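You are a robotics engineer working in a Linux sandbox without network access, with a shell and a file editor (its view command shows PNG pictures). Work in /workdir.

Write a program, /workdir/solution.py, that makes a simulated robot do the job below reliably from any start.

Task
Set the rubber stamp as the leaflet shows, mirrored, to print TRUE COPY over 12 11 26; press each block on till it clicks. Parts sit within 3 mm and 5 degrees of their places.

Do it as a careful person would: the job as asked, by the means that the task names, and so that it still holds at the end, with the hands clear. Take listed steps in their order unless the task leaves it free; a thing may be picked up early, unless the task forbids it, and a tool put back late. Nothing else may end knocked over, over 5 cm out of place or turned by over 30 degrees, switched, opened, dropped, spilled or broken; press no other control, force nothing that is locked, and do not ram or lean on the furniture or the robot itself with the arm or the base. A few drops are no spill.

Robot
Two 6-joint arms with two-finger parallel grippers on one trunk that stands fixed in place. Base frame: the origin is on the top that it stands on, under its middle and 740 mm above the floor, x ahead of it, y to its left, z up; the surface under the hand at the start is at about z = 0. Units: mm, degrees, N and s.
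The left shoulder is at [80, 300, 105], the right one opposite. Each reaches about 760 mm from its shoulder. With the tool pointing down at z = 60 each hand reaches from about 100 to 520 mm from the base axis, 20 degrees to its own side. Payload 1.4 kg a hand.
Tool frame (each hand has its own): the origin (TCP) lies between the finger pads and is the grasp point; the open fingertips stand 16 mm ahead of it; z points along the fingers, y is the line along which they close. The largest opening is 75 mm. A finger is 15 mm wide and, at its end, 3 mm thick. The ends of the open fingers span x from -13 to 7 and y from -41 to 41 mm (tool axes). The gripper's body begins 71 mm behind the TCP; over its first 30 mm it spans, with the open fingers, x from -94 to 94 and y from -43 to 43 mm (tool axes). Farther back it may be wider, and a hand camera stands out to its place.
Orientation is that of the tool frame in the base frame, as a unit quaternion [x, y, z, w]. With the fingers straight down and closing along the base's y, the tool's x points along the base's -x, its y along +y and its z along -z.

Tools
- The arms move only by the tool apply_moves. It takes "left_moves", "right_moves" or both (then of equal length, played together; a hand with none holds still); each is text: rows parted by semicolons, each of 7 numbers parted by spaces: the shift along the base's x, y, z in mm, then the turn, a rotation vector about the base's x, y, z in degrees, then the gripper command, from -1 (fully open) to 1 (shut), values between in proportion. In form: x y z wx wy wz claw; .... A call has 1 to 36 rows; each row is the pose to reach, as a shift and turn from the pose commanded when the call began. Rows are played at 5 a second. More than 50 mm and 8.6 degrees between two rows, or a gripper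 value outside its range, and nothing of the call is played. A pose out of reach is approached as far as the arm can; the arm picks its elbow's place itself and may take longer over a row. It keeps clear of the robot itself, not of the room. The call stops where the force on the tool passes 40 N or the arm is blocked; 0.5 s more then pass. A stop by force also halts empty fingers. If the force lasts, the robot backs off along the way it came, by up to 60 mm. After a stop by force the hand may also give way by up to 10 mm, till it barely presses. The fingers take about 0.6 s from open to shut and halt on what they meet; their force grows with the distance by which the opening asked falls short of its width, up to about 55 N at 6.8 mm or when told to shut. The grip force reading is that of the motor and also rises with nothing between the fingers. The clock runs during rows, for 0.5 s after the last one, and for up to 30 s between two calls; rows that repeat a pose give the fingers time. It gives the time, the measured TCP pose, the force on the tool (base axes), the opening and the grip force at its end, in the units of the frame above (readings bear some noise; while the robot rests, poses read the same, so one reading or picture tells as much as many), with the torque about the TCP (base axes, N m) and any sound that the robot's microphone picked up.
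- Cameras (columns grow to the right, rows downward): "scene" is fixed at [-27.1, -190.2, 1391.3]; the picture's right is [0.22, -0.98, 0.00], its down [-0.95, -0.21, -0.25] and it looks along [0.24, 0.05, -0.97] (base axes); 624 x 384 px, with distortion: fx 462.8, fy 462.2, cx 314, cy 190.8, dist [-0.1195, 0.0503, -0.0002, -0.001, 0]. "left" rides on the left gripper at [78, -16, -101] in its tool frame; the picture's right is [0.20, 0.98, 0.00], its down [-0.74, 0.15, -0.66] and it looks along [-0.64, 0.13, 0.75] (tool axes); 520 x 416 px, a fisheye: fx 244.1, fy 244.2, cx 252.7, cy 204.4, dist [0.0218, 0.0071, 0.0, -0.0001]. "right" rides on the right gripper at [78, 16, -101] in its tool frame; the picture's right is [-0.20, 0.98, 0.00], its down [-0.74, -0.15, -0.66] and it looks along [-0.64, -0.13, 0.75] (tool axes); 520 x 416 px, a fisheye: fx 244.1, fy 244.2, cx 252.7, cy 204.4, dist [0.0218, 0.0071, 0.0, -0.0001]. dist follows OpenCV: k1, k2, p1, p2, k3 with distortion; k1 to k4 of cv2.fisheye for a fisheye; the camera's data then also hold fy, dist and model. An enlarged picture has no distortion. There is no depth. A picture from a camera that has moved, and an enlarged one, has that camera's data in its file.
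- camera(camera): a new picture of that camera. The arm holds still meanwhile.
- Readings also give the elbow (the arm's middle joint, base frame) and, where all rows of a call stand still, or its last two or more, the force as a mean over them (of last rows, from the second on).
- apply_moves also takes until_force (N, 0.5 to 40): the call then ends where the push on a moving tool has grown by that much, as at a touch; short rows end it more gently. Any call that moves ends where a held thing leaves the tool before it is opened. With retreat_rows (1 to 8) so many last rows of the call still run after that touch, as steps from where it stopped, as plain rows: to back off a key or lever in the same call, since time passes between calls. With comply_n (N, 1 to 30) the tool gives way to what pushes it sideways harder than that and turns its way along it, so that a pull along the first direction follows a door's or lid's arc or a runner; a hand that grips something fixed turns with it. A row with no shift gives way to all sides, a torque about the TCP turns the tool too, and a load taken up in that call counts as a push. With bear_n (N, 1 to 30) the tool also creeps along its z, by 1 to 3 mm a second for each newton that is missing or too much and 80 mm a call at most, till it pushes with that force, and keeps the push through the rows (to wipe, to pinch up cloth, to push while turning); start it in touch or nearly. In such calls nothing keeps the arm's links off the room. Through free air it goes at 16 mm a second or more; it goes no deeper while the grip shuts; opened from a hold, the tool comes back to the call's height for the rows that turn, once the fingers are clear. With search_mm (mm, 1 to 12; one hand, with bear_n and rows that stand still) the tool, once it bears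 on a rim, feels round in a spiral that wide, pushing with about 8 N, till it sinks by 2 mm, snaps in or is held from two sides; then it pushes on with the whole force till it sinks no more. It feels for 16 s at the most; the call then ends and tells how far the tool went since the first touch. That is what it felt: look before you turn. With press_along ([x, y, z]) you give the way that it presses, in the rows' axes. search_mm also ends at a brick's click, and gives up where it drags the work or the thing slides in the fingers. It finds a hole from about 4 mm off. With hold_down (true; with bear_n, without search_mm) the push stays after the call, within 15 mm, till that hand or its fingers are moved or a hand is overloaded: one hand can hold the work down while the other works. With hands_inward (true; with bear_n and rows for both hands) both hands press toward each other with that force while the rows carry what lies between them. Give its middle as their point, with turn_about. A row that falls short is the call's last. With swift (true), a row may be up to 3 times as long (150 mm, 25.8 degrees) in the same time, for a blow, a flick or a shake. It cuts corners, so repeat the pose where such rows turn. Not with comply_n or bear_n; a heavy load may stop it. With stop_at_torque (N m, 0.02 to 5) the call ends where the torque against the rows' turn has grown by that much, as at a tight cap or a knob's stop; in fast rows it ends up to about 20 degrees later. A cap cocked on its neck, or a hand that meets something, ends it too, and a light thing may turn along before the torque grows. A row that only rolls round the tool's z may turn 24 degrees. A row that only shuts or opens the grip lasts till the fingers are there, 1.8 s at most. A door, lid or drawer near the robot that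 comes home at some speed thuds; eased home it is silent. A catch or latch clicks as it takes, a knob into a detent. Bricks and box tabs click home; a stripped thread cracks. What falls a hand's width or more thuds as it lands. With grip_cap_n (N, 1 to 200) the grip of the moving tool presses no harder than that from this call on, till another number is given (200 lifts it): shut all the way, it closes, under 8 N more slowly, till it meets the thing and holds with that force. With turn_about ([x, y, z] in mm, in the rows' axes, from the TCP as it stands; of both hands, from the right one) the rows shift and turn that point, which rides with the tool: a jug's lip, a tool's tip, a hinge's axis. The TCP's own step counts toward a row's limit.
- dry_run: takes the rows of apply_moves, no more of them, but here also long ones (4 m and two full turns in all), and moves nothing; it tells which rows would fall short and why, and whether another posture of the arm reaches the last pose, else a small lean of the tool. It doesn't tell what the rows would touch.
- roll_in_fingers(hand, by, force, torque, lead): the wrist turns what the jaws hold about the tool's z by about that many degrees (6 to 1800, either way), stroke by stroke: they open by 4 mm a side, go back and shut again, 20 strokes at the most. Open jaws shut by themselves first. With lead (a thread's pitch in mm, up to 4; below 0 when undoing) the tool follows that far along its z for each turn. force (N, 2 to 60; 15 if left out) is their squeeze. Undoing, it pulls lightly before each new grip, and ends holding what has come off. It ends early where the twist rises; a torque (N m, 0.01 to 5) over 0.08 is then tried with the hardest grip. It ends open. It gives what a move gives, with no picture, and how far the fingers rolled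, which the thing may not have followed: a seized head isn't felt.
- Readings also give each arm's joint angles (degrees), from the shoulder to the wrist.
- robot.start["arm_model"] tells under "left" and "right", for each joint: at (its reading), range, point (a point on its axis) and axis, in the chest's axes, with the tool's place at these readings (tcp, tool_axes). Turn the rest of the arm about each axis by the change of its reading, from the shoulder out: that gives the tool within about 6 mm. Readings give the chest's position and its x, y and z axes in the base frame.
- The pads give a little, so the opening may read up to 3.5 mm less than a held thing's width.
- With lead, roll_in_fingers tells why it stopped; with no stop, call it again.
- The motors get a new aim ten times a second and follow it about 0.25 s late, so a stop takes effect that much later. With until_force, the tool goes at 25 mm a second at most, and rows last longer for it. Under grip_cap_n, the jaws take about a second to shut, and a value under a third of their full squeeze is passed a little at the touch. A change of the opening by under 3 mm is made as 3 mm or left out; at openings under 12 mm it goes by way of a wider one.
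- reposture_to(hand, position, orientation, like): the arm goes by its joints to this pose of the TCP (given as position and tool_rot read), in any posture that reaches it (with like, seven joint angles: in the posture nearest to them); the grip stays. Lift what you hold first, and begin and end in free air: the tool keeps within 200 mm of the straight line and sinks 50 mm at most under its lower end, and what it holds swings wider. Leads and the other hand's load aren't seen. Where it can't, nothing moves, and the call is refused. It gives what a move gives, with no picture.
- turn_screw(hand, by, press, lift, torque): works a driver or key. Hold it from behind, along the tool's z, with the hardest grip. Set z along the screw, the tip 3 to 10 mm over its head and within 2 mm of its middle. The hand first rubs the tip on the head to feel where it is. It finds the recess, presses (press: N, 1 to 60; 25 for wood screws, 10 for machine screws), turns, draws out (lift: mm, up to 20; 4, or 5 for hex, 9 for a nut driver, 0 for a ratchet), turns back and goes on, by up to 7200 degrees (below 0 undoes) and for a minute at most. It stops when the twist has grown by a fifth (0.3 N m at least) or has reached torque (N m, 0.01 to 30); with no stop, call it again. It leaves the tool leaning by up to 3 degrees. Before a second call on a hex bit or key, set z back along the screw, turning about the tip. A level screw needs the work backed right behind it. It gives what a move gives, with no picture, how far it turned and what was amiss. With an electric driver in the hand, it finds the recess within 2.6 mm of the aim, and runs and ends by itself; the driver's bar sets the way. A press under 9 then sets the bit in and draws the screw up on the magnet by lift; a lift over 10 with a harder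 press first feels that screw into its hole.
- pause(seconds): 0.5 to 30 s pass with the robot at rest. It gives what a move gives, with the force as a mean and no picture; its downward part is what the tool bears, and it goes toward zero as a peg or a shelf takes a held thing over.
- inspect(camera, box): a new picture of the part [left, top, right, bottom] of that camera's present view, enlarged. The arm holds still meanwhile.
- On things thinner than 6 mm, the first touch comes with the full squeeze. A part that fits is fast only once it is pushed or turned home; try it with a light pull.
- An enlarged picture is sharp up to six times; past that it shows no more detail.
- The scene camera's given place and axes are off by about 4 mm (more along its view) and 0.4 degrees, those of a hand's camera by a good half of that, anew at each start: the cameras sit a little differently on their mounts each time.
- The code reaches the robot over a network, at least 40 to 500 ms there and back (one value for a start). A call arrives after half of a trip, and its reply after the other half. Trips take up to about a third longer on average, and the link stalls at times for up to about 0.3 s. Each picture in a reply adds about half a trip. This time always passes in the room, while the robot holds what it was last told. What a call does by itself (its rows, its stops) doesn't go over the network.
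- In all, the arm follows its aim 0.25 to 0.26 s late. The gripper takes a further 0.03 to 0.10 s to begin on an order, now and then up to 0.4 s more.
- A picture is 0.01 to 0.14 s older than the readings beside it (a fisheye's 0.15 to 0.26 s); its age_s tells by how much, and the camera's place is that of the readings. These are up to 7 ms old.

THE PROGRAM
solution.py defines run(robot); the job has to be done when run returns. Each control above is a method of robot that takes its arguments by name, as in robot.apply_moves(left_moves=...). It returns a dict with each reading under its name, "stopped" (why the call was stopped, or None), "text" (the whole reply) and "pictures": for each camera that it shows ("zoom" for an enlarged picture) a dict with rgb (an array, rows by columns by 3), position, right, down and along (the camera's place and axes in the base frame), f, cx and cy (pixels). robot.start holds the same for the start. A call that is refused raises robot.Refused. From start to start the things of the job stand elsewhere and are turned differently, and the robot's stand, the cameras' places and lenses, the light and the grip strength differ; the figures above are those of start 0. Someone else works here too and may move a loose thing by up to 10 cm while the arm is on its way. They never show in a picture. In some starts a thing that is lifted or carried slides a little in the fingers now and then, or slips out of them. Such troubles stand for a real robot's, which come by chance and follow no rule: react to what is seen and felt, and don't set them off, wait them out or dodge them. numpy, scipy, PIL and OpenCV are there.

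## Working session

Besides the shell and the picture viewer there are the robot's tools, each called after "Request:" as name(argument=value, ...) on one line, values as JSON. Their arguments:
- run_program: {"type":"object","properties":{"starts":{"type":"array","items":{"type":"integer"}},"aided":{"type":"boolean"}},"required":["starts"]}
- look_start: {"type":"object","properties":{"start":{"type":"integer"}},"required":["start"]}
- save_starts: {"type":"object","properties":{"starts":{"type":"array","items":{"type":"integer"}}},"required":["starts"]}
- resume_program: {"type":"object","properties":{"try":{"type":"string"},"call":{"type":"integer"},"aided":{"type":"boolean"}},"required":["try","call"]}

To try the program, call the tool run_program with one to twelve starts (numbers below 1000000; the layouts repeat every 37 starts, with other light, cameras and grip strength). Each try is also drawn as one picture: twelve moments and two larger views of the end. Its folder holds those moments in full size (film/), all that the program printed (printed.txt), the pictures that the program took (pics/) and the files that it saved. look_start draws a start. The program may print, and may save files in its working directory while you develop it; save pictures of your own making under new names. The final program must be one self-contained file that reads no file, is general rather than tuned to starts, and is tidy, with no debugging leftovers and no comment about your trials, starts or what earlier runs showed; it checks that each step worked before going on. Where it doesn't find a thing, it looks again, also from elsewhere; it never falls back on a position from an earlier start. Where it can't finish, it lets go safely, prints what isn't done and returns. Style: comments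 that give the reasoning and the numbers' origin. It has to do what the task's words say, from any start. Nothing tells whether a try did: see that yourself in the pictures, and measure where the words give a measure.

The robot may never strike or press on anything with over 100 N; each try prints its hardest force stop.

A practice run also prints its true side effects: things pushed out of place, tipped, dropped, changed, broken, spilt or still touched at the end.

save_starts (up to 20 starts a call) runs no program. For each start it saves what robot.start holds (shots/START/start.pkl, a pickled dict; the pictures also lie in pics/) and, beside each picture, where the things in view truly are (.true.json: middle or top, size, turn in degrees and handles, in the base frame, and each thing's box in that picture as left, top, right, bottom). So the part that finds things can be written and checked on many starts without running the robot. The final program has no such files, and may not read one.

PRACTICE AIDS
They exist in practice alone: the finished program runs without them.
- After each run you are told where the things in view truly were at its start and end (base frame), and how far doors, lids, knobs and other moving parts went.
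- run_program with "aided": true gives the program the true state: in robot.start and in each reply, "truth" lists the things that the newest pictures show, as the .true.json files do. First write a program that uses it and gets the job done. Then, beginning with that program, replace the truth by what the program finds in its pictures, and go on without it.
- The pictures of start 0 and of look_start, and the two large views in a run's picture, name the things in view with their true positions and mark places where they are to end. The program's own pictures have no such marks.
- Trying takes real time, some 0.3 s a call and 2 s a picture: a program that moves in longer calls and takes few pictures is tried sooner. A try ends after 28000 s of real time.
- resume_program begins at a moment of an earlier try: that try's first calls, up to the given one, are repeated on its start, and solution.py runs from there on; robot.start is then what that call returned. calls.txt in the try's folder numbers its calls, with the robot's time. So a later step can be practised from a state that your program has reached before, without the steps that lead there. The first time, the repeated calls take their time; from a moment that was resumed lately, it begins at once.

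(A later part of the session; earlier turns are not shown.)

```bash
cd /workdir/dev; cat p7_job.py
```

```text
# ------------------------------------------------------------------------------------------------
# The job
# ------------------------------------------------------------------------------------------------

CELLS = grid(np.arange(-125, 726, 25), np.arange(-675, 676, 25), [0])   # the table within reach
CELLS = CELLS[np.abs(norm(np.abs(CELLS[:, :2] - [ARM_ROOT[0], 0]) + [0, ARM_ROOT[1]]) - 350) < 290]
WIDE = (100, 0, 410, 310)       # the part of a hand camera's picture that the gripper leaves free


class Job:
    def __init__(self, robot):
        self.robot = robot
        self.room, self.calibration = Room(), Calibration()
        self.arms = [Arm(robot, side, self.calibration, self.room) for side in SIDES]
        self.arms[0].other, self.arms[1].other = self.arms[::-1]
        self.unseen = np.ones(len(CELLS))           # falls each time a cell has been in view
        self.bare = np.zeros(len(CELLS), bool)      # the cell has shown the table's colour
        self.interest = np.ones(len(CELLS))
        self.current = None                         # the block that is being worked on
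        self.searches = 0                           # wide looks since a block was last lost

    # Getting to know the room

    def scene(self):
        rows, columns = self.robot.start['pictures']['scene']['rgb'].shape[:2]
        picture = self.robot.inspect(camera='scene', box=[0, 0, columns, rows])['pictures']['zoom']
        view = View(picture, camera_pose(picture))
        view.covered = draw_balls(view, MAST[:-3, :3], MAST[:-3, 3], 3)
        for arm in self.arms:
            centres, radii = arm.balls(arm.q, arm.width)
            view.covered |= draw_balls(view, centres[:len(LIMBS)], radii[:len(LIMBS)], 8)
            view.covered |= draw_hand(view, arm.side, arm.T, arm.width, 12)
        return view

    def find_stand(self):
        """Finds mount and leaflet roughly. The arms hide much, so it looks before and after they draw back."""
        views = [self.scene()]
        for arm in self.arms:
            arm.learn_fingertips()
            arm.travel(REST)
        views.append(self.scene())
        for group in (views, *([arm] for arm in self.arms)):
            if group is not views:
                group = [group[0].picture((52, 0, 468, 416))]
            mount, score = find_mount(group)
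            note('mount', mount[:3, 3], yaw_of(mount), score) #dev
            # The leaflet stands some 300 mm behind one of the mount's long sides and faces it.
            sides = [mount, mount @ pose(spin(2, 180))]
            found = [find_leaflet(group, (*place(T, [0, 310, 0])[:2], yaw_of(T)), (132, 132, 32)) for T in sides]
            k = int(found[1][1] > found[0][1])
            note('leaflet', found[k][0][:3, 3], yaw_of(found[k][0]), found[k][1]) #dev
            if score > 0.1 and found[k][1] > 0.35:
                self.room.mount, self.room.leaflet = sides[k], found[k][0]
                self.calibration.guess_mount(sides[k])
                return
        raise Trouble('the mount and its leaflet were not found')

    def calibrate(self, arm):
        """Looks at the studs from postures that differ as much as may be in the wrist."""
        used, good = [], 0
        while good < 4 and len(used) < 8:
            q, costs = viewpoints(arm, self.room.mount[:3, 3], (90, 140, 200, 270), 35 if good < 2 else 20)
            if not len(q):
                break
            spread = norm((q[:, None] - np.array(used or [REST])) * [1, 1, 1, 1.5, 1.5, 0.5]).min(1)
            used.append(q[np.argmin(costs - (np.minimum(spread, 70) / 25 if used else 0))])
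            arm.travel(used[-1])
            doubt = 8 if good > 1 else 20 if good else 44
            view = arm.zoom(place(self.room.mount, CORNERS * [*PLATE + doubt, 0]))
            mount = search_studs(view, self.room.mount)
            if mount is None:
                continue
            for _ in range(2):
                fit = fit_mount(view, mount, self.room.filled, (20, 20, 20, 6, 6, 6))
                mount = fit.T
            note('calib', arm.side, used[-1], round(fit.support, 2), round(fit.length)) #dev
            if fit.support > 0.6:
                if (inv(self.room.mount) @ mount)[0, 0] < 0:
                    self.calibration.guess_mount(flat(*mount[:2, 3], yaw_of(mount)))
                good += arm.learn_mount(view, fit)[1]
        note('calibrated', arm.side, self.calibration.x[Calibration.FIRST[arm.side]:][:16], self.calibration.x[-3:]) #dev
        return good

    def obstacles(self):
        leaflet = [(self.room.leaflet @ SHEET @ pose(p=(0, 148, 0)), np.array([215, 152, 5.0])),
                   (self.room.leaflet, np.array([215, 100, 8.0]))]
        return self.room.stand_boxes() + leaflet + [(pose(p=arm.root), np.array([45, 45, 105.0])) for arm in self.arms]

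    def sweep(self, view):
        """Brings the list of loose blocks up to date with a view; gives the patch of each that it shows."""
        room = self.room
        known = view.outline(place(room.leaflet, LEAFLET), 4 * view.scale(room.leaflet[:3, 3]))
        known |= view.outline(place(room.mount, grid([-79, 79], [-37, 37], [0, 20])))
        known |= draw_balls(view, MAST[:8, :3], MAST[:8, 3], 0)
        seen = view.shows(CELLS, 10) & (norm(CELLS - view.eye) < 620) & ~hidden(view.eye, CELLS + UP, self.obstacles())
        self.unseen[seen] *= 0.15
        self.bare[seen] |= view.sample(view.table, view.pixels(CELLS[seen])) > 0.5
        patches = {}
        for point, pixels in find_blobs(view, block_mask(view) & ~known):
            ring = cv2.dilate(pixels.astype(np.uint8), np.ones((9, 9))).astype(bool) & ~pixels & ~view.covered
            border = pixels[[0, -1]].any() or pixels[:, [0, -1]].any()
            if border or view.table[ring].mean() < 0.25 or norm(CELLS - point).min() > 40 or norm(point - view.eye) > 650:
                continue
            loose = [b for b in room.blocks if b not in patches and norm(b.at - point) < 20]
            block = min(loose, key=lambda b: norm(b.at - point), default=None)
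            if block is None:
                block = Block(point)
                room.blocks.append(block)
                note('   new block', point) #dev
            elif not block.known:
                block.T[:3, 3] = point
            patches[block] = pixels
        for block in [b for b in room.blocks if b not in patches]:
            probes = block.at + 5 * CORNERS
            if view.shows(probes, 4).all() and view.sample(view.table, view.pixels(probes)).mean() > 0.8:
                note('   block gone', block.at, block.glyph) #dev
                self.forget(block)
        return patches

    def forget(self, block):
        """A block is not where it was. It will not be far, so the search starts anew from there."""
        if block in self.room.blocks:
            self.room.blocks.remove(block)
        self.unseen[:] = np.maximum(self.unseen, np.exp(-(norm(CELLS - block.at) / 250) ** 2))
        self.interest = 0.02 + np.exp(-(norm(CELLS - block.at) / 150) ** 2)
        self.searches = 0

    def missing(self):
        return len(PLACES) - len(self.room.filled) - len(self.room.blocks)

    def survey(self):
        """One more wide look, from where it shows most of the table that has not been seen."""
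        best = (0, None, None)
        weights = self.unseen * self.interest
        for arm in self.arms:
            q = np.array([(swing, *posture, 90, roll) for swing in range(-100, 141, 20) for roll in (-90, 0, 90)
                          for posture in ((-32, 68, 80), (-8, 75, 82), (18, 92, 82), (40, 118, 60))], float)
            q = q[arm.clearance(q) > 25]
            for angles, camera in zip(q, arm.forward(q) @ arm.eye):
                pixels = lens_pixels(arm.lens, place(inv(camera), CELLS))
                shown = np.nonzero((np.abs(pixels - [255, 110]) < [140, 100]).all(1) & (norm(CELLS - camera[:3, 3]) < 560))[0]
                gain = weights[shown][~hidden(camera[:3, 3], CELLS[shown] + UP, self.obstacles())].sum()
                gain /= 1 + np.abs(angles - arm.q).max() / 400
                if gain > best[0]:
                    best = gain, arm, angles, shown
        gain, arm, angles, shown = best
        note('survey', arm.side, angles, round(gain, 1), 'missing', self.missing()) #dev
        self.unseen[shown] *= 0.7
        self.searches += 1
        arm.travel(angles)
        view = arm.picture(WIDE)
        self.sweep(view)
        return view

    def get_ready(self):
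        self.find_stand()
        for arm in sorted(self.arms, key=lambda arm: norm(arm.root - self.room.mount[:3, 3])):
            self.calibrate(arm)
        self.interest = 0.05 + np.exp(-(norm(CELLS - self.room.mount[:3, 3]) / 330) ** 2)
        self.place_leaflet()

    def place_leaflet(self):
        """The scene camera's error leaves the leaflet 30 mm in doubt; a calibrated hand camera does better."""
        leaflet = self.room.leaflet
        for arm in sorted(self.arms, key=lambda arm: -np.abs(arm.q - REST).max()):
            q = np.array([(swing, shoulder, 85, 60, 90, 0) for swing in range(-40, 81, 10) for shoulder in (-30, -10)], float)
            q = q[arm.clearance(q) > 40]
            offs = [np.abs(lens_pixels(arm.lens, place(inv(camera) @ leaflet, LEAFLET)) - [255, 130]).max()
                    for camera in arm.forward(q) @ arm.eye]
            if len(q):
                arm.travel(q[np.argmin(offs)])
                view = arm.picture(WIDE)
                found, score = find_leaflet([view], (*leaflet[:2, 3], yaw_of(leaflet)), (48, 48, 8))
                note('leaflet', found[:3, 3], yaw_of(found), score) #dev
                if score > 0.35:
                    self.room.leaflet = found
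                    self.sweep(view)
                    return

    # Handling one block

    def look_at(self, block):
        """Measures how a block lies, and reads its glyph if that is up."""
        options = []
        for arm in self.arms:
            q, costs = viewpoints(arm, block.at, (55, 90, 140, 200), 10)
            reach = norm(block.at[:2] - arm.root[:2])
            costs = costs + np.abs(q - arm.q).max(1, initial=0) / 120 + abs(reach - 300) / 200
            costs += min(block.failures, 3) * CHANCE.random(len(q))     # after a failure, from another side
            options += [(cost, arm, angles) for cost, angles in zip(costs, q)]
        if not options:
            raise Trouble('a block cannot be looked at')
        _, arm, angles = min(options, key=lambda option: option[0])
        arm.travel(angles)
        view = arm.zoom(block.at + CORNERS * [42, 42, 10])
        patches = self.sweep(view)
        if block not in patches:
            if block in self.room.blocks:
                raise Trouble('a block is not plain to see')
            return
        fit = resting_block(view, patches[block])
        if fit is None:
            raise Trouble('how a block lies is not plain')
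        block.T, block.known, block.glyph = arm.learn_table(view, fit), True, None
        note('look', arm.side, block.at, 'up', block.T[2, :3]) #dev
        if block.upright:
            reading = read_glyph(view, block.T)
            if reading is None:
                block.known = False
                raise Trouble('a glyph cannot be read')
            block.glyph, block.T = reading

    def confirm(self, arm, block):
        """From just over the grip: the block is still there, turned as it was, with the glyph that was read."""
        view = arm.zoom(block.at + CORNERS * [34, 34, 12])
        self.sweep(view)
        if block not in self.room.blocks:
            raise Trouble('a block has been moved')
        boxes = [box for b in self.room.blocks if b is not block for box in block_boxes(b.T)] + self.room.stand_boxes()
        if hidden(view.eye, place(block.T, CORNERS * BLOCK * 0.8), boxes).mean() > 0.4:
            note('   hidden from the hover') #dev
            return      # from here it is behind something, so the last look has to do
        fit = fit_block(view, block.T, on_face(block.T, 3, 4, 1.5, 1), 7.0, boxes)
        note('   confirm', round(fit.support, 2), round(fit.length), round(face_doubt(view, fit.T, boxes), 2), twist(inv(block.T) @ fit.T)) #dev
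        plain = fit.support > 0.6 and fit.length > 30 and face_doubt(view, fit.T, boxes) < 0.9
        reading = read_glyph(view, fit.T) if plain and block.glyph else None
        if not plain or reading and (reading[0] != block.glyph or apart(reading[1], fit.T)[1] > 90):
            block.known = False
            raise Trouble('a block is no longer as it was seen')
        block.T = arm.learn_table(view, fit)

    def pick(self, block, grip):
        arm = grip.arm
        arm.travel(arm.inverse(shifted(block.T @ grip.T, HOVER * UP)))
        self.confirm(arm, block)
        if grip.clearance(block.T, block)[0] < min(grip.room, 0) - 2.5:
            raise Trouble('something is in the way of the fingers')
        goal = block.T @ grip.T
        arm.slide(shifted(goal, HOVER * 0.6 * UP), goal, step=10)
        if norm(arm.settle(goal, 1.7)) > 5:
            block.known = False
            raise Trouble('the fingers did not get down round a block')
        arm.fingers(0.0)
        in_hand = squared(inv(arm.T) @ block.T)
        note('   gripped', twist(inv(goal) @ arm.T), round(arm.width - block_width(in_hand), 1)) #dev
        # The pads give by about 0.7 mm.
        if not -2.5 < arm.width - block_width(in_hand) < 1:
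            block.known = False
            raise Trouble('the fingers did not close on a block as they should')
        arm.load, arm.held, arm.origin = block, inv(arm.eye) @ in_hand, arm.T
        self.room.blocks.remove(block)
        arm.slide(shifted(arm.T, HOVER * UP))

    def measure_load(self, arm, view):
        """The block may have slid or swung between the fingers, so it is measured where it is held."""
        in_hand = squared(arm.eye @ arm.held)
        sigma = on_face(spin(0, 90) @ in_hand[:3, :3], 2.5, 6, 0.7, 1.2)
        boxes = [self.room.type_boxes()[k] for k in self.room.filled]
        fits = []
        for swing in (0, 14, -14, 28, -28):
            fits.append(fit_block(view, arm.T @ pose(spin(1, swing) @ in_hand[:3, :3], in_hand[:3, 3]), sigma, 5.0, boxes))
            if fits[-1].support > 0.85 and fits[-1].length > 30:
                break
        fit = max(fits, key=lambda fit: fit.length * fit.support)
        note('   held', len(fits), round(fit.support, 2), round(fit.length), twist(inv(arm.T @ in_hand) @ fit.T), np.sqrt(np.diag(fit.covariance))) #dev
        if fit.support < 0.6 or fit.length < 15:
            return False
        arm.held = inv(arm.T @ arm.eye) @ fit.T
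        return True

    def let_go(self, arm, rest):
        block, arm.load = arm.load, None
        block.T, block.known = rest, False
        self.room.blocks.append(block)
        arm.fingers(OPEN)
        arm.slide(shifted(arm.T, HOVER * UP))

    def put_down(self, arm, tool, rest):
        """Lets the load go from this pose of the tool, but as low as it must be to touch the table."""
        arm.travel(arm.inverse(shifted(tool, HOVER * UP)))
        view = arm.zoom(np.concatenate([place(arm.T, TIP + 16 * CORNERS), rest[:3, 3] + CORNERS * [28, 28, 8]]))
        self.measure_load(arm, view)
        view.covered |= view.outline(place(arm.carried, CORNERS * (BLOCK + 4)))
        self.sweep(view)
        if any(norm(block.at - rest[:3, 3]) < 22 for block in self.room.blocks):
            raise Trouble('the place for a block is no longer free')
        put = tool @ inv(arm.grip)
        goal = shifted(tool, np.clip(on_table(put[:3, :3])[2, 3] - put[2, 3], -3, 15) * UP)
        arm.slide(shifted(goal, 5 * UP))
        arm.slide(shifted(goal, -1.0 * UP), step=4)
        note('   down', (arm.T - goal)[:3, 3], 'up', arm.carried[2, :3]) #dev
        self.let_go(arm, rest)

    # Setting a block

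    def see_mount(self, arm, index, boxes):
        """A picture of the fingers and of the mount round one place, and the mount's pose as it shows it."""
        room = self.room
        around = place(room.mount, np.clip(STUDS[index] * [1, 0, 0] + CORNERS * [45, 30, 0], -70, 70) + 8 * UP)
        view = arm.zoom(np.concatenate([around, place(arm.T, TIP + 13 * CORNERS)]))
        fit = fit_mount(view, room.mount, room.filled, (2.5, 2.5, 2, 0.7, 0.7, 0.9), 7.0, boxes)
        note('   mount', round(fit.support, 2), round(fit.length), twist(inv(room.mount) @ fit.T), np.sqrt(np.diag(fit.covariance))) #dev
        if fit.support < 0.5 or fit.length < 60:
            raise Trouble('the mount is not plain to see')
        self.calibration.loosen_mount()
        return view, arm.learn_mount(view, fit)[0]

    def offer(self, arm, index):
        """Steers the load from over its place to 3 mm over its stud; gives that place's pose, or None."""
        # It goes down well clear of its neighbour, 1.4 mm from its place, and only then moves up to it.
        aside = -3.0 * has_neighbour(index)
        arm.travel(arm.inverse(self.room.mount @ shifted(seat(index), [aside, 0, 36]) @ arm.grip))
        view, mount = self.see_mount(arm, index, block_boxes(arm.carried))
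        if not self.measure_load(arm, view):
            raise Trouble('the block is not plain to see in the fingers')
        home = mount @ seat(index)
        over, beside, goal = (home @ pose(p=p) @ arm.grip for p in ((aside, 0, 25), (aside, 0, 9), (0, 0, 9)))
        grip = Grip(arm, arm.grip)
        note('   off', twist(inv(home) @ arm.carried), 'tip', place(arm.grip, TIP), 'reach', round(finger_reach(arm.grip), 1)) #dev
        if grip.joint_room(home, 9) < 1 or grip.clearance(home, None, (25,))[0] < -3 \
                or aside and finger_reach(arm.grip) > 9 + arm.load.failures:
            raise Trouble('the block sits badly in the fingers')
        arm.slide(over, beside, goal, step=6)
        miss = home[:3, :3].T @ arm.settle(goal, 1.2)
        note('   offered', twist(inv(home) @ arm.carried)) #dev
        return home if norm(miss) < 4 else None

    def press(self, arm, index):
        """Presses the load on its stud. False if it is still free and has been lifted clear again."""
        home, clicks = self.offer(arm, index), arm.clicks
        if home is not None:
            # The stiffest fit takes 25 N. The spiral finds the stud if the socket has met its rim.
            reply = arm.play([arm.command] * 3, bear_n=30, search_mm=3, press_along=[0, 0, -1])
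            note('   pressed', twist(inv(home) @ arm.carried), reply['stopped'], [v for k, v in reply.items() if 'went since' in k], 'w', arm.width) #dev
            if arm.clicks > clicks:
                return True
            # A block that is on its stud must not be pulled at, for the mount lies loose in its cradle.
            view, mount = self.see_mount(arm, index, block_boxes(arm.carried))
            self.measure_load(arm, view)
            note('   no click', twist(inv(mount @ seat(index)) @ arm.carried)) #dev
            if place(inv(mount @ seat(index)), arm.carried[:3, 3])[2] < 4:
                arm.play([arm.command] * 6, bear_n=30, press_along=[0, 0, -1])
                return True
        arm.slide(shifted(arm.T, 25 * UP))
        return False

    def set_block(self, block, grip, index):
        arm, room = grip.arm, self.room
        self.pick(block, grip)
        clicks = arm.clicks
        if not any(self.press(arm, index) for _ in range(3)):
            raise Trouble('a block did not go on its stud')
        arm.load = None
        room.filled.add(index)
        arm.fingers(OPEN)
        arm.slide(shifted(arm.T, HOVER * UP))
        others = [room.type_boxes()[k] for k in room.filled - {index}]
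        view, mount = self.see_mount(arm, index, [])
        fit = fit_block(view, mount @ seat(index), (0.7, 0.7, 3, 2, 2, 2), 4.0, others)
        note('SET', index, block.glyph, 'click', arm.clicks - clicks, round(fit.support, 2), round(fit.length), twist(inv(mount @ seat(index)) @ fit.T)) #dev

    # The whole

    def spots(self, block):
        """Places on the table with bare table all round them."""
        bare = CELLS[self.bare, :2]
        ringed = (norm(bare[:, None] - bare) < 40).sum(1) >= 8
        return np.concatenate([bare[ringed & (bare[:, 0] > 90)], [block.at[:2]]])

    def advance(self):
        """One step toward filling the next place."""
        room, index = self.room, len(self.room.filled)
        blocks = [b for b in room.blocks if b.glyph == PLACES[index][0]] or [b for b in room.blocks if b.glyph is None]
        if self.missing() > 0 and self.searches < (10 if blocks else 30):
            self.survey()
            return
        if not blocks:
            for block in room.blocks:
                block.known, block.glyph = False, None
            self.searches, self.unseen[:] = 0, 1
            raise Trouble(f'no block with the {PLACES[index][0]} was found')
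        self.current = block = min(blocks, key=lambda b: (b.failures, b is not self.current, b.at[1]))
        if not block.known:
            self.look_at(block)
            return
        final = setting_grips(self.arms, room.mount, index)
        grips = usable(final, block) if block.glyph else []
        if grips:
            self.set_block(block, grips[block.failures // 2 % len(grips)], index)
            return
        plan = plan_carry(self.arms, block, self.spots(block), final)
        if plan is None:
            block.known = False
            raise Trouble('there is no way to take a block')
        grip, put, rest = plan
        self.pick(block, grip)
        self.put_down(grip.arm, put @ grip.T, rest)

    def recover(self):
        """Leaves both hands empty, open and clear of things. A block still held goes back where it was."""
        for arm in self.arms:
            if arm.load is not None and arm.width < 10:
                arm.load.T = arm.T * [[1], [1], [0], [1]]
                self.forget(arm.load)
                arm.load = None
            if arm.load is not None:
                arm.slide(shifted(arm.T, max(50 - arm.T[2, 3], 5) * UP))
                self.put_down(arm, arm.origin, arm.load.T)
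            if arm.opening != OPEN:
                arm.fingers(OPEN)
            if arm.clearance(arm.q[None])[0] < 10:
                arm.follow(np.linspace(arm.q, arm.escapes(arm.q)[1][0], 12), np.full(12, 12.0))

    def work(self):
        troubles, shaken = 0, False
        while len(self.room.filled) < len(PLACES):
            try:
                if shaken:
                    self.recover()
                shaken = False
                self.advance()
            except Trouble as trouble:
                note('TROUBLE', trouble) #dev
                troubles, shaken = troubles + 1, True
                if self.current is not None:
                    self.current.failures += 1
                if troubles > 14:
                    raise


def run(robot):
    job = Job(robot)
    try:
        job.get_ready()
        job.work()
    except Trouble as trouble:
        print('Not done:', trouble, len(job.room.filled))
    for arm in job.arms:
        arm.travel(REST)
```

```bash
cd /workdir/dev; cat p4_room.py p6_plan.py; cat wrap.py; cat exp_k.py; cat n.sh
```

```text
# ------------------------------------------------------------------------------------------------
# The robot's shape, as balls (x, y, z, radius), and what it may bump into
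# ------------------------------------------------------------------------------------------------

TIP = np.array([-1.0, 0.0, 16.0])       # the middle of the fingers' ends, in the tool's frame
# A finger is a wedge-shaped plate; x, z and half its thickness there, measured in pictures.
FINGER = np.array([(3.5, 14.5, 1.5), (-1, 14.5, 1.5), (-5.5, 14.5, 1.5), (4.5, 8, 2.5), (-3, 8, 2.5),
                   (-10.5, 7, 2.5), (3.5, 0, 3.5), (-6, 0, 3.5), (-15.5, -1.5, 3.5), (0.5, -15, 6.5),
                   (-12, -15, 6.5), (-25, -18, 6.5), (-3, -31, 10), (-21, -32, 10), (-39, -36, 10),
                   (-5, -50, 12), (-32, -52, 12), (-58, -52, 12), (-82, -59, 12)])
# The fingers' rail, the gripper's motor, and the camera on its stalk (right hand).
PALM = np.array([(x, y, -70, 11) for x in (-84, -44, -2) for y in (-33, 0, 33)]
                + [(-44, 0, -100, 32), (-44, 0, -130, 32), (15, 5, -110, 22), (52, 10, -112, 18), (88, 16, -106, 20)])
# Along the chain from shoulder (0) to the wrist's motor (4): place and radius.
LIMBS = np.array([(0, 48), (0.25, 38), (0.5, 38), (0.75, 38), (1, 48), (1.25, 45), (1.5, 36), (1.75, 34),
                  (2, 38), (2.5, 36), (3, 35), (4, 35)])
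# The scene camera's mast, with its foot and its head.
MAST = np.array([(2, 0, z, 52) for z in (8, 40)] + [(8 - 170 * t, 0, 60 + 487 * t, 28) for t in np.linspace(0, 1, 16)]
                + [(-115, y, 665, 70) for y in (-45, 0, 45)])
# The column under each arm, and the thin plate that it stands on (pose, half sizes).
COLUMNS = np.array([(60, y, z, 37) for y in (-300, 300) for z in (8, 35, 62)])
FEET = [(flat(60, y, 0), np.array([36.0, 100.0, 3.0])) for y in (-300, 300)]
WALL = 190.0        # it stands at least this far behind the leaflet's middle


def finger_balls(width):
    x, z, r = FINGER.T
    return np.concatenate([np.stack([x, sense * (width / 2 + r), z, r], 1) for sense in (1, -1)])


def hand_balls(side, width):
    return np.concatenate([finger_balls(width), PALM * [1, SIDES[side], 1, 1]])


def box_distance(points, T, half):
    d = np.abs((points - T[:3, 3]) @ T[:3, :3]) - half
    return norm(np.maximum(d, 0)) + np.minimum(d.max(-1), 0)


def ball_distance(points, centres, radii):
    square = (points ** 2).sum(-1)[..., None] - 2 * points @ centres.T + (centres ** 2).sum(-1)
    return (np.sqrt(np.maximum(square, 0)) - radii).min(-1)


class Block:
    """What is known of a loose block. Till it has been seen from near, only its place counts."""

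    def __init__(self, point):
        self.T = flat(point[0], point[1], 0, point[2])
        self.known = False      # its turn has been measured
        self.glyph = None
        self.failures = 0

    @property
    def at(self):
        return self.T[:3, 3]

    @property
    def upright(self):
        return self.known and self.T[2, 2] > 0.95


class Room:
    """Where things are, and how far a shape stays from them."""

    def __init__(self):
        self.mount = self.leaflet = None
        self.blocks = []
        self.filled = set()     # the places that have their block

    def stand_boxes(self):
        """The board, and the cradle with the mount in it."""
        if self.mount is None:
            return []
        foot = shifted(self.mount, -PLATE_Z * UP)
        return [(foot, BOARD), (foot, np.r_[CRADLE, PLATE_Z])]

    def type_boxes(self):
        """The free studs and the blocks that are set."""
        return [(self.mount @ seat(k), BLOCK + RELIEF * UP) if k in self.filled
                else (self.mount @ pose(p=STUDS[k]), STUD * [1, 1, 2]) for k in range(len(PLACES))]

    def leaflet_distance(self, points):
        x, y, z = np.moveaxis(place(inv(self.leaflet), points), -1, 0)
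        front = (z - 1.963 * (y + 96)) * 0.454      # the sheet rises at 63 degrees
        return np.minimum(np.maximum.reduce([np.abs(x) - 210, front, z - 265, -96 - y]), WALL - y)

    def distance(self, points, without=None, reach=40.0):
        """From each point to the nearest thing, less a margin for the doubt about that thing's place.

        Small things farther off than reach are left out, to save time.
        """
        shape, points = points.shape[:-1], points.reshape(-1, 3)
        fixed = np.concatenate([MAST, COLUMNS])
        d = np.minimum(points[:, 2] - 1, ball_distance(points, fixed[:, :3], fixed[:, 3]) - 5)
        if self.leaflet is not None:
            d = np.minimum(d, self.leaflet_distance(points) - 15)
        boxes = [(*box, 3) for box in self.stand_boxes()] + [(*box, 0) for box in FEET]
        boxes += [(b.T, BLOCK + 1, 2) if b.known else (b.T, np.array([14, 14, 10.0]), 4)
                  for b in self.blocks if b is not without]
        if self.mount is not None:
            boxes += [(*box, 1) for box in self.type_boxes()]
        for T, half, margin in boxes:
            near = np.nonzero(((points - T[:3, 3]) ** 2).sum(1) < (norm(half) + margin + reach) ** 2)[0]
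            d[near] = np.minimum(d[near], box_distance(points[near], T, half) - margin)
        return d.reshape(shape)


def draw_balls(view, centres, radii, grow):
    """Mask of a row of balls, each joined to the next."""
    rims = centres[:, None] + (radii[:, None, None] + grow) * unit(grid(*[[-1, 0, 1]] * 3))
    return np.any([view.outline(rims[k:k + 2].reshape(-1, 3)) for k in range(max(len(rims) - 1, 1))], 0)


def draw_hand(view, side, T, width, grow):
    """Mask of a hand. Its own camera sees only the fingers and their rail."""
    balls = hand_balls(side, width)
    rims = place(T, balls[:, :3])[:, None] + (balls[:, 3, None, None] + grow) * unit(grid(*[[-1, 0, 1]] * 3))
    n = len(FINGER)
    # A finger's outline is hollow, so it is drawn in stretches between its rows of three balls.
    parts = [rims[first + k:first + k + 7 - (k < 12)] for first in (0, n) for k in range(0, 13, 3)]
    parts.append(rims[2 * n:] if norm(view.eye - T[:3, 3]) > 160 else rims[2 * n:2 * n + 9])
    return np.any([view.outline(part.reshape(-1, 3)) for part in parts], 0)
# ------------------------------------------------------------------------------------------------
# Choosing grips, places to put a block down, and places to look from
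# ------------------------------------------------------------------------------------------------

HOVER = 32.0        # height over a grip from which it is looked at; a held block clears the others there
HEADINGS = np.arange(0.0, 360, 15)
# Near the table the camera allows a lean of 49 degrees and the fingers' rail one of -36.
TIP_LEANS = (43, 38, 33, -32, -28, -23)
# A block stands up by itself from any tilt below atan(7.3 / 9) = 39 degrees.
LET_GO_TILTS = (16, 22, 28)
CHANCE = np.random.default_rng(0)


def block_width(T):
    """How far apart the fingers are when they touch a block that has this pose in the tool's frame."""
    return 2 * np.abs(T[1, :3]) @ (BLOCK + RELIEF / 2 * UP)


def squared(T):
    """A block's pose in the tool's frame once the fingers have turned it square and pushed it to their middle."""
    k = np.abs(T[1, :3]).argmax()
    axis = np.cross(T[:3, k] * np.sign(T[1, k]), [0, 1, 0])
    R = rot(unit(axis) * math.degrees(math.asin(norm(axis)))) @ T[:3, :3]
    return pose(R, (T[0, 3], -RELIEF / 2 * R[1, 2], T[2, 3]))


class Grip:
    """A way to hold a block: the arm, the tool's pose in the block's frame, and the block's width."""

    def __init__(self, arm, T, heading=0.0, lean=0.0):
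        self.arm, self.T, self.heading, self.lean = arm, T, heading, lean
        self.room = 0.0
        self.width = block_width(inv(T))

    def joint_room(self, blocks, lift=HOVER):
        tools = blocks @ self.T
        return np.minimum(*(self.arm.joint_room(self.arm.inverse(shifted(tools, h * UP))) for h in (0, lift)))

    def clearance(self, blocks, without, heights=(0, HOVER / 2, HOVER)):
        tools = np.reshape(blocks @ self.T, (-1, 4, 4))
        q = np.concatenate([self.arm.inverse(shifted(tools, h * UP)) for h in heights])
        return self.arm.clearance(np.nan_to_num(q), without).reshape(len(heights), -1).min(0)


def table_grips(arms, T, leans, skews=(0,), heights=(4,)):
    """Grips on a resting block across either pair of its upright faces.

    skews: degrees by which they are out of square; closing, the fingers then turn the block.
    heights: of the fingers' lowest corner over what the block rests on.
    """
    up = np.abs(T[2, :3]).argmax()
    across = T[:3, (up + 1) % 3]
    grips = []
    for skew, height, lean, arm, quarter in itertools.product(skews, heights, leans, arms, range(4)):
        heading = math.degrees(math.atan2(across[1], across[0])) + 90 * quarter + skew
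        sine = math.sin(math.radians(lean))
        tip = T[:3, 3] + spin(2, heading) @ [-3 * sine, 0, height + 6 * abs(sine) - BLOCK[up]]
        grips.append(Grip(arm, inv(T) @ hand(tip, heading, lean), heading, lean))
    return grips


def tipping_grips(arms, T, leans=TIP_LEANS):
    """The face that the hand leans toward ends on top: the glyph's, unless the block stands on that."""
    return [g for g in table_grips(arms, T, leans) if T[2, 2] < -0.7 or g.T[2, 2] < -0.2]


def has_neighbour(index):
    """Whether the block that is set just before this one stands next to it (on its +x side)."""
    return norm(STUDS[index] - STUDS[index - 1]) < 20


def finger_reach(T):
    """How far the fingers reach toward the neighbour below the block's top, for a tool pose in the block's frame."""
    # The wedge's end is 12 mm wide; its edges open by 10 degrees on the camera's side and by 37 on the other.
    back = np.arange(0, 25, 0.5)[:, None]
    rim = place(T, np.concatenate([TIP + [6, 0, 0] + back * [0.176, 0, -1], TIP - [6, 0, 0] - back * [0.754, 0, 1]]))
    return rim[rim[:, 2] < BLOCK[2], 0].max(initial=0)


def setting_grips(arms, mount, index):
    """Grips on an upright block, across the row, with which an arm can set it in this place."""
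    depth = 7.0                                 # of the fingers' ends below the body's top
    grips = []
    for lean, arm, heading in itertools.product((0, 10, -10, 20, -20, 30, -30, 38, 45), arms, (0, 180)):
        # The neighbour begins at 8.7; 2 mm are left for the grip's error.
        T = hand((BLOCK[2] - depth) * UP, heading, lean)
        aside = max(finger_reach(T) - 6.5, 0) if has_neighbour(index) else 0
        grip = Grip(arm, shifted(T, [-aside, 0, 0]), heading, lean)
        goal = mount @ seat(index)
        if aside < 5.5 and grip.joint_room(goal, 40) > 4 and grip.clearance(goal, None, (25, 40))[0] > 0:
            grips.append(grip)
    return grips


def usable(grips, block, margin=0):
    """Those of the grips that can be taken on the block where it is; each notes its clearance."""
    grips = [grip for grip in grips if grip.joint_room(block.T) > 4]
    for grip in grips:
        grip.room = grip.clearance(block.T, block)[0]
    return [grip for grip in grips if grip.room > margin]


def on_table(R):
    """The pose, over the origin, of a block that is turned so and just touches the table."""
    return pose(R, (0, 0, np.abs(R[2]) @ BLOCK + RELIEF * max(-R[2, 2], 0)))


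def carry_choices(arms, block):
    """Ways to carry a block, the better groups first.

    Each is a grip, the change of its lean on the way, the block's whole turn till it rests, and a cost.
    """
    def distinct(grips, cost):
        chosen = []
        for grip in sorted(grips, key=cost):
            if not any(g.arm is grip.arm and abs((g.heading - grip.heading + 180) % 360 - 180) < 40 for g in chosen):
                chosen.append(grip)
        return [(grip, cost(grip) + 0.03 * max(3 - grip.room, 0)) for grip in chosen]

    if not block.upright:
        grips = distinct(usable(tipping_grips(arms, block.T), block),
                         lambda g: (max(TIP_LEANS) - g.lean if g.lean > 0 else g.lean - min(TIP_LEANS)) / 200)
        yield [(grip, np.sign(grip.lean) * (tilt - 90), np.sign(grip.lean) * -90, cost + (tilt / 45) ** 4)
               for grip, cost in grips for tilt in LET_GO_TILTS]
    # It stands already, or cannot be stood up from here: carry it level to where more can be done.
    grips = usable(table_grips(arms, block.T, (0, 12, -12, 24, -24, 36, 44)), block)
    yield [(grip, 0, 0, cost) for grip, cost in distinct(grips, lambda g: abs(g.lean) / 300 + 0.1 * abs(g.T[2, 1]))]
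    # Hemmed in: take it askew or higher up, and spend some of the margins.
    grips = usable(table_grips(arms, block.T, (0, 12, -12, 24, -24, 36, -32), (0, 15, -15, 30, -30, 42), (4, 8)), block, -3)
    yield [(grip, 0, 0, cost) for grip, cost in distinct(grips, lambda g: (g.width - 4 * min(g.room, 3)) / 30)]


def plan_carry(arms, block, spots, final_grips):
    """A grip, a pose to let the block go in, and the pose it will then rest in; None if there is none.

    The carry brings the block nearer to one of the final grips. Costs count in carries still needed.
    """
    room = arms[0].room
    points = np.c_[spots, np.zeros(len(spots))]
    others = np.array([b.at[:2] for b in room.blocks if b is not block] + [(1e4, 0)])
    gaps = np.minimum(norm(spots[:, None] - others).min(1), 10 + box_distance(points, *room.stand_boxes()[0]))
    pockets = ball_distance(points, np.array([arms[0].root, arms[1].root, MAST[0, :3]]) * [1, 1, 0], 0)
    spot_costs = norm(spots - block.at[:2]) / 2500 + 0.01 * np.maximum(60 - gaps, 0) + np.maximum(200 - pockets, 0) / 200
    spot, yaw = grid(np.nonzero((gaps > 34) & (room.distance(points + 50 * UP, block) > 20))[0], HEADINGS).T
    spot = spot.astype(int)
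    for choices in carry_choices(arms, block):
        plans = []
        for *choice, cost in choices:
            # After a failure, chance gives other ways their turn.
            choice.append(cost + 0.3 * min(block.failures, 3) * CHANCE.random())
            plans += rate_puts(block, choice, flat(*spots[spot].T, yaw), spot_costs[spot], final_grips,
                               min((plan[0] for plan in plans), default=9))
        for cost, grip, put, rest in sorted(plans, key=lambda plan: plan[0])[:8]:
            over_block, over_put = (grip.arm.inverse(shifted(T @ grip.T, HOVER * UP)) for T in (block.T, put))
            if grip.arm.route(REST, over_block, False) and grip.arm.route(over_block, over_put, True):
                note('   put', round(cost, 2), grip.arm.side, 'lean', grip.lean, 'room', round(grip.room, 1), 'to', put[:3, 3], 'up', put[2, :3]) #dev
                return grip, put, rest
    return None


def rate_puts(block, choice, places, place_costs, final_grips, to_beat):
    """The best few places for one way of carrying, as cost, grip, pose to let go in and pose at rest."""
    grip, turn, whole, cost = choice
    if not -33 <= grip.lean + turn <= 44 or cost > to_beat:
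        return []
    axis = spin(2, grip.heading)[:, 1]
    puts, rests = (on_table(rot(axis * angle) @ block.T[:3, :3]) for angle in (turn, whole))
    upright = rests[2, 2] > 0.9
    sequels = final_grips if upright else tipping_grips([grip.arm, grip.arm.other], rests, (38, -28))
    joints = grip.joint_room(places @ puts)
    keep = joints > 6
    if not keep.any():
        return []
    puts, rests = places[keep] @ puts, places[keep] @ rests
    # The block lands some degrees off, so the next grip needs room in its joints too.
    ahead = np.array([np.minimum(g.joint_room(rests), 20) - upright * abs(g.lean) / 8 for g in sequels])
    nearest = np.min([norm(rests[:, :2, 3] - g.arm.root[:2]) for g in sequels], 0)
    follows = ahead.max(0) > 6
    costs = (cost + place_costs[keep] + 0.01 * np.maximum(15 - joints[keep], 0) + (not upright)
             + np.where(follows, 0.02 * (20 - ahead.max(0)), 1 + nearest / 500))
    # Clearances take longest to work out, so they are tried on the cheapest places first.
    plans, order = [], np.argsort(costs)[:800]
    for part in np.array_split(order, len(order) // 40 + 1):
        if costs[part[0]] > min([to_beat] + [plan[0] for plan in plans]):
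            break
        clear = grip.clearance(puts[part], block, (0, HOVER))
        total = costs[part] + 0.03 * np.maximum(6 - clear, 0) + 9 * (clear < 2)
        for k, sequel in enumerate(sequels):
            these = (ahead[:, part].argmax(0) == k) & follows[part]
            if these.any():
                total[these] += sequel.clearance(rests[part[these]], block, (0, HOVER)) < 2
        plans += [(total[k], grip, puts[part[k]], rests[part[k]]) for k in np.argsort(total)[:2] if total[k] < 9]
    return plans


def viewpoints(arm, point, distances, margin):
    """Joint angles from which the camera has a free and steep view of a point, with their costs."""
    heading, lean, distance = grid(HEADINGS, (0, -12, 12, -24, 24), distances).T
    tools = hand(point, heading, lean)
    tools = shifted(tools, -distance[:, None] * tools[:, :3, 2])
    q = arm.inverse(tools)
    eyes = place(tools, arm.eye[:3, 3])
    steep = unit(eyes - point)[:, 2]
    keep = np.nonzero((arm.joint_room(q) > 5) & (steep > 0.7))[0]
    if not len(keep):
        return q[keep], steep[keep]
    sight = point + unit(eyes[keep] - point)[:, None] * np.linspace(24, 150, 10)[:, None]
    open_view = np.min([box_distance(sight, *box) for box in arm.room.stand_boxes()], (0, 2))
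    clear = arm.clearance(q[keep]) > margin
    costs = distance[keep] / 100 + np.abs(steep[keep] - 0.89) * 4 + 0.2 * np.maximum(14 - open_view, 0)
    return q[keep][clear], costs[clear]


# ---- development only
import pickle, time, traceback
np.set_printoptions(precision=2, suppress=True, linewidth=220)
_LOG = []
_NOTES = []
def note(*a):
    _NOTES.append(' '.join(str(x) for x in ('[%d]' % len(_LOG), *a)))
    if _ECHO: print(_NOTES[-1])
_ECHO = False
class Recorder:
    def __init__(s, robot):
        s.robot = robot; s.start = robot.start; s.Refused = robot.Refused
    def __getattr__(s, name):
        def call(**kw):
            r = getattr(s.robot, name)(**kw)
            light = dict(r)
            if r.get('pictures'):
                light['pictures'] = {k: dict(p, rgb=cv2.imencode('.png', np.ascontiguousarray(p['rgb']))[1].tobytes()) for k, p in r['pictures'].items()}
            _LOG.append((name, kw, light))
            if r.get('heard'): note('   HEARD', r['heard'])
            return r
        return call
_run = run
def run(robot):
    global _ECHO
    _ECHO = type(robot).__name__ == 'Replay'
    t = time.time()
    try: _run(Recorder(robot))
    except Exception: note(traceback.format_exc()); print(traceback.format_exc()[-600:])
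    finally:
        if type(robot).__name__ != 'Replay': pickle.dump((robot.start, _LOG), open('log.pkl', 'wb')); open('notes.txt', 'w').write('\n'.join(_NOTES) + '\n')
        print('calls', len(_LOG), 'real s', round(time.time() - t), 'cpu', round(time.process_time()))
def run(robot):
    job=Job(robot); rng=np.random.default_rng(1); out=[]
    arm=job.arms[0]; K=np.array([80,80,80,12,12,12.])
    for x,y,h,l in ((400,-330,0,0),(280,-290,70,0),(430,-300,-80,25)):
        T=hand(np.array([x,y,25.]),h,l)
        arm.travel(arm.inverse(T)); arm.fingers(0)
        arm.play([shifted(arm.command,-d*UP) for d in (10,20,30,40,50)],until_force=6)
        note('touch',arm.T[:3,3],arm.force)
        for F in [(0,0,-3),(0,0,-8),(0,0,-14),(0,0,-20),(4,0,-20),(-4,0,-20),(0,4,-20),(0,-4,-20),(0,0,-26),(0,0,-14),(0,0,-3)]:
            dq=np.degrees(np.degrees(jacobian(arm.side,arm.q).T@F)/1000/K)
            l0=arm.lead
            r=robot.apply_moves(right_moves='; '.join(' '.join(f'{v:.3f}' for v in [*(T-arm.command)[:3,3],*rotvec(T[:3,:3]@arm.command[:3,:3].T),1]) for T in forward(arm.side,[arm.q+(l0+dq)/2,arm.q+dq,arm.q+dq,arm.q+dq])))
            arm.command=forward(arm.side,arm.q+dq); arm.take(r)
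            note('F',F,r['right_mean force'],r['right_ft_torque'],arm.T[:3,3],arm.lead,r['stopped'])
            if r['stopped']: arm.command=forward(arm.side,arm.q)
            else: out.append((arm.q,arm.lead,r['right_mean force'],r['right_ft_torque']))
        arm.play([shifted(forward(arm.side,arm.q),d*UP) for d in (0,10,30)])
    pickle.dump(out,open('k.pkl','wb'))
#!/bin/bash
# n.sh RUN from to [all]
awk -F'[][]' -v a=$2 -v b=$3 '$2>=a && $2<=b' /workdir/runs/$1/notes.txt | if [ -n "$4" ]; then grep -v " learn "; else grep -v " play \| miss \| learn "; fi | sed 's/np.float64//g; s/  */ /g; s/the commanded pose is now the measured one//' | cut -c1-230
```

```bash
cd /workdir/dev; ls ../runs | tail -20; ./n.sh 016_start0 0 5 a; cat ../runs/016_start0/printed.txt | tail -20
```

```text
010_start0
011_start0
011_start22
011_start3
011_start9
012_start0
012_start22
012_start3
012_start9
013_start0
013_start3
014_start0
015_start0
015_start1
015_start22
015_start3
015_start5
015_start9
016_start0
016_start37
[1] play left 10 {} lead [-0.25 -0.58 0.33 0.85 0.22 -0.21] F [0.9 0.4 1.5] w 35.0 
[1] miss [-0.02 0.2 0.17 -0.43 0.22 -0.21] [ 2.07 0.87 -0.69]
[2] play right 18 {} lead [-0.17 -0.77 0.41 -0.56 0.31 0.37] F [ 2.3 -0.3 0.8] w 35.0 
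[2] miss [-0.11 0.05 0.09 0.14 -0.09 0.05] [-0.91 -0.33 -0.59]
[3] play right 17 {} lead [ 0.16 -0.75 0.39 -0.42 0.43 0.5 ] F [ 2.2 -0.5 0.6] w 35.0 
[3] miss [ -0.44 0.07 0.1 -0.03 0.01 -56.74] [-20.33 34.38 -0.81]
[3] Traceback (most recent call last):
Traceback (most recent call last):
  File "solution.py", line 1964, in run
    try: _run(Recorder(robot))
         ~~~~^^^^^^^^^^^^^^^^^
  File "solution.py", line 1920, in run
    arm.travel(arm.inverse(T)); arm.fingers(0)
    ~~~~~~~~~~^^^^^^^^^^^^^^^^
  File "solution.py", line 1188, in travel
    self.follow(*way)
    ~~~~~~~~~~~^^^^^^
  File "solution.py", line 1119, in follow
    raise Trouble(f'the {self.side} arm fell short of its aim')
<run_path>.Trouble: the right arm fell short of its aim

calls 3 real s 17 cpu 1
```

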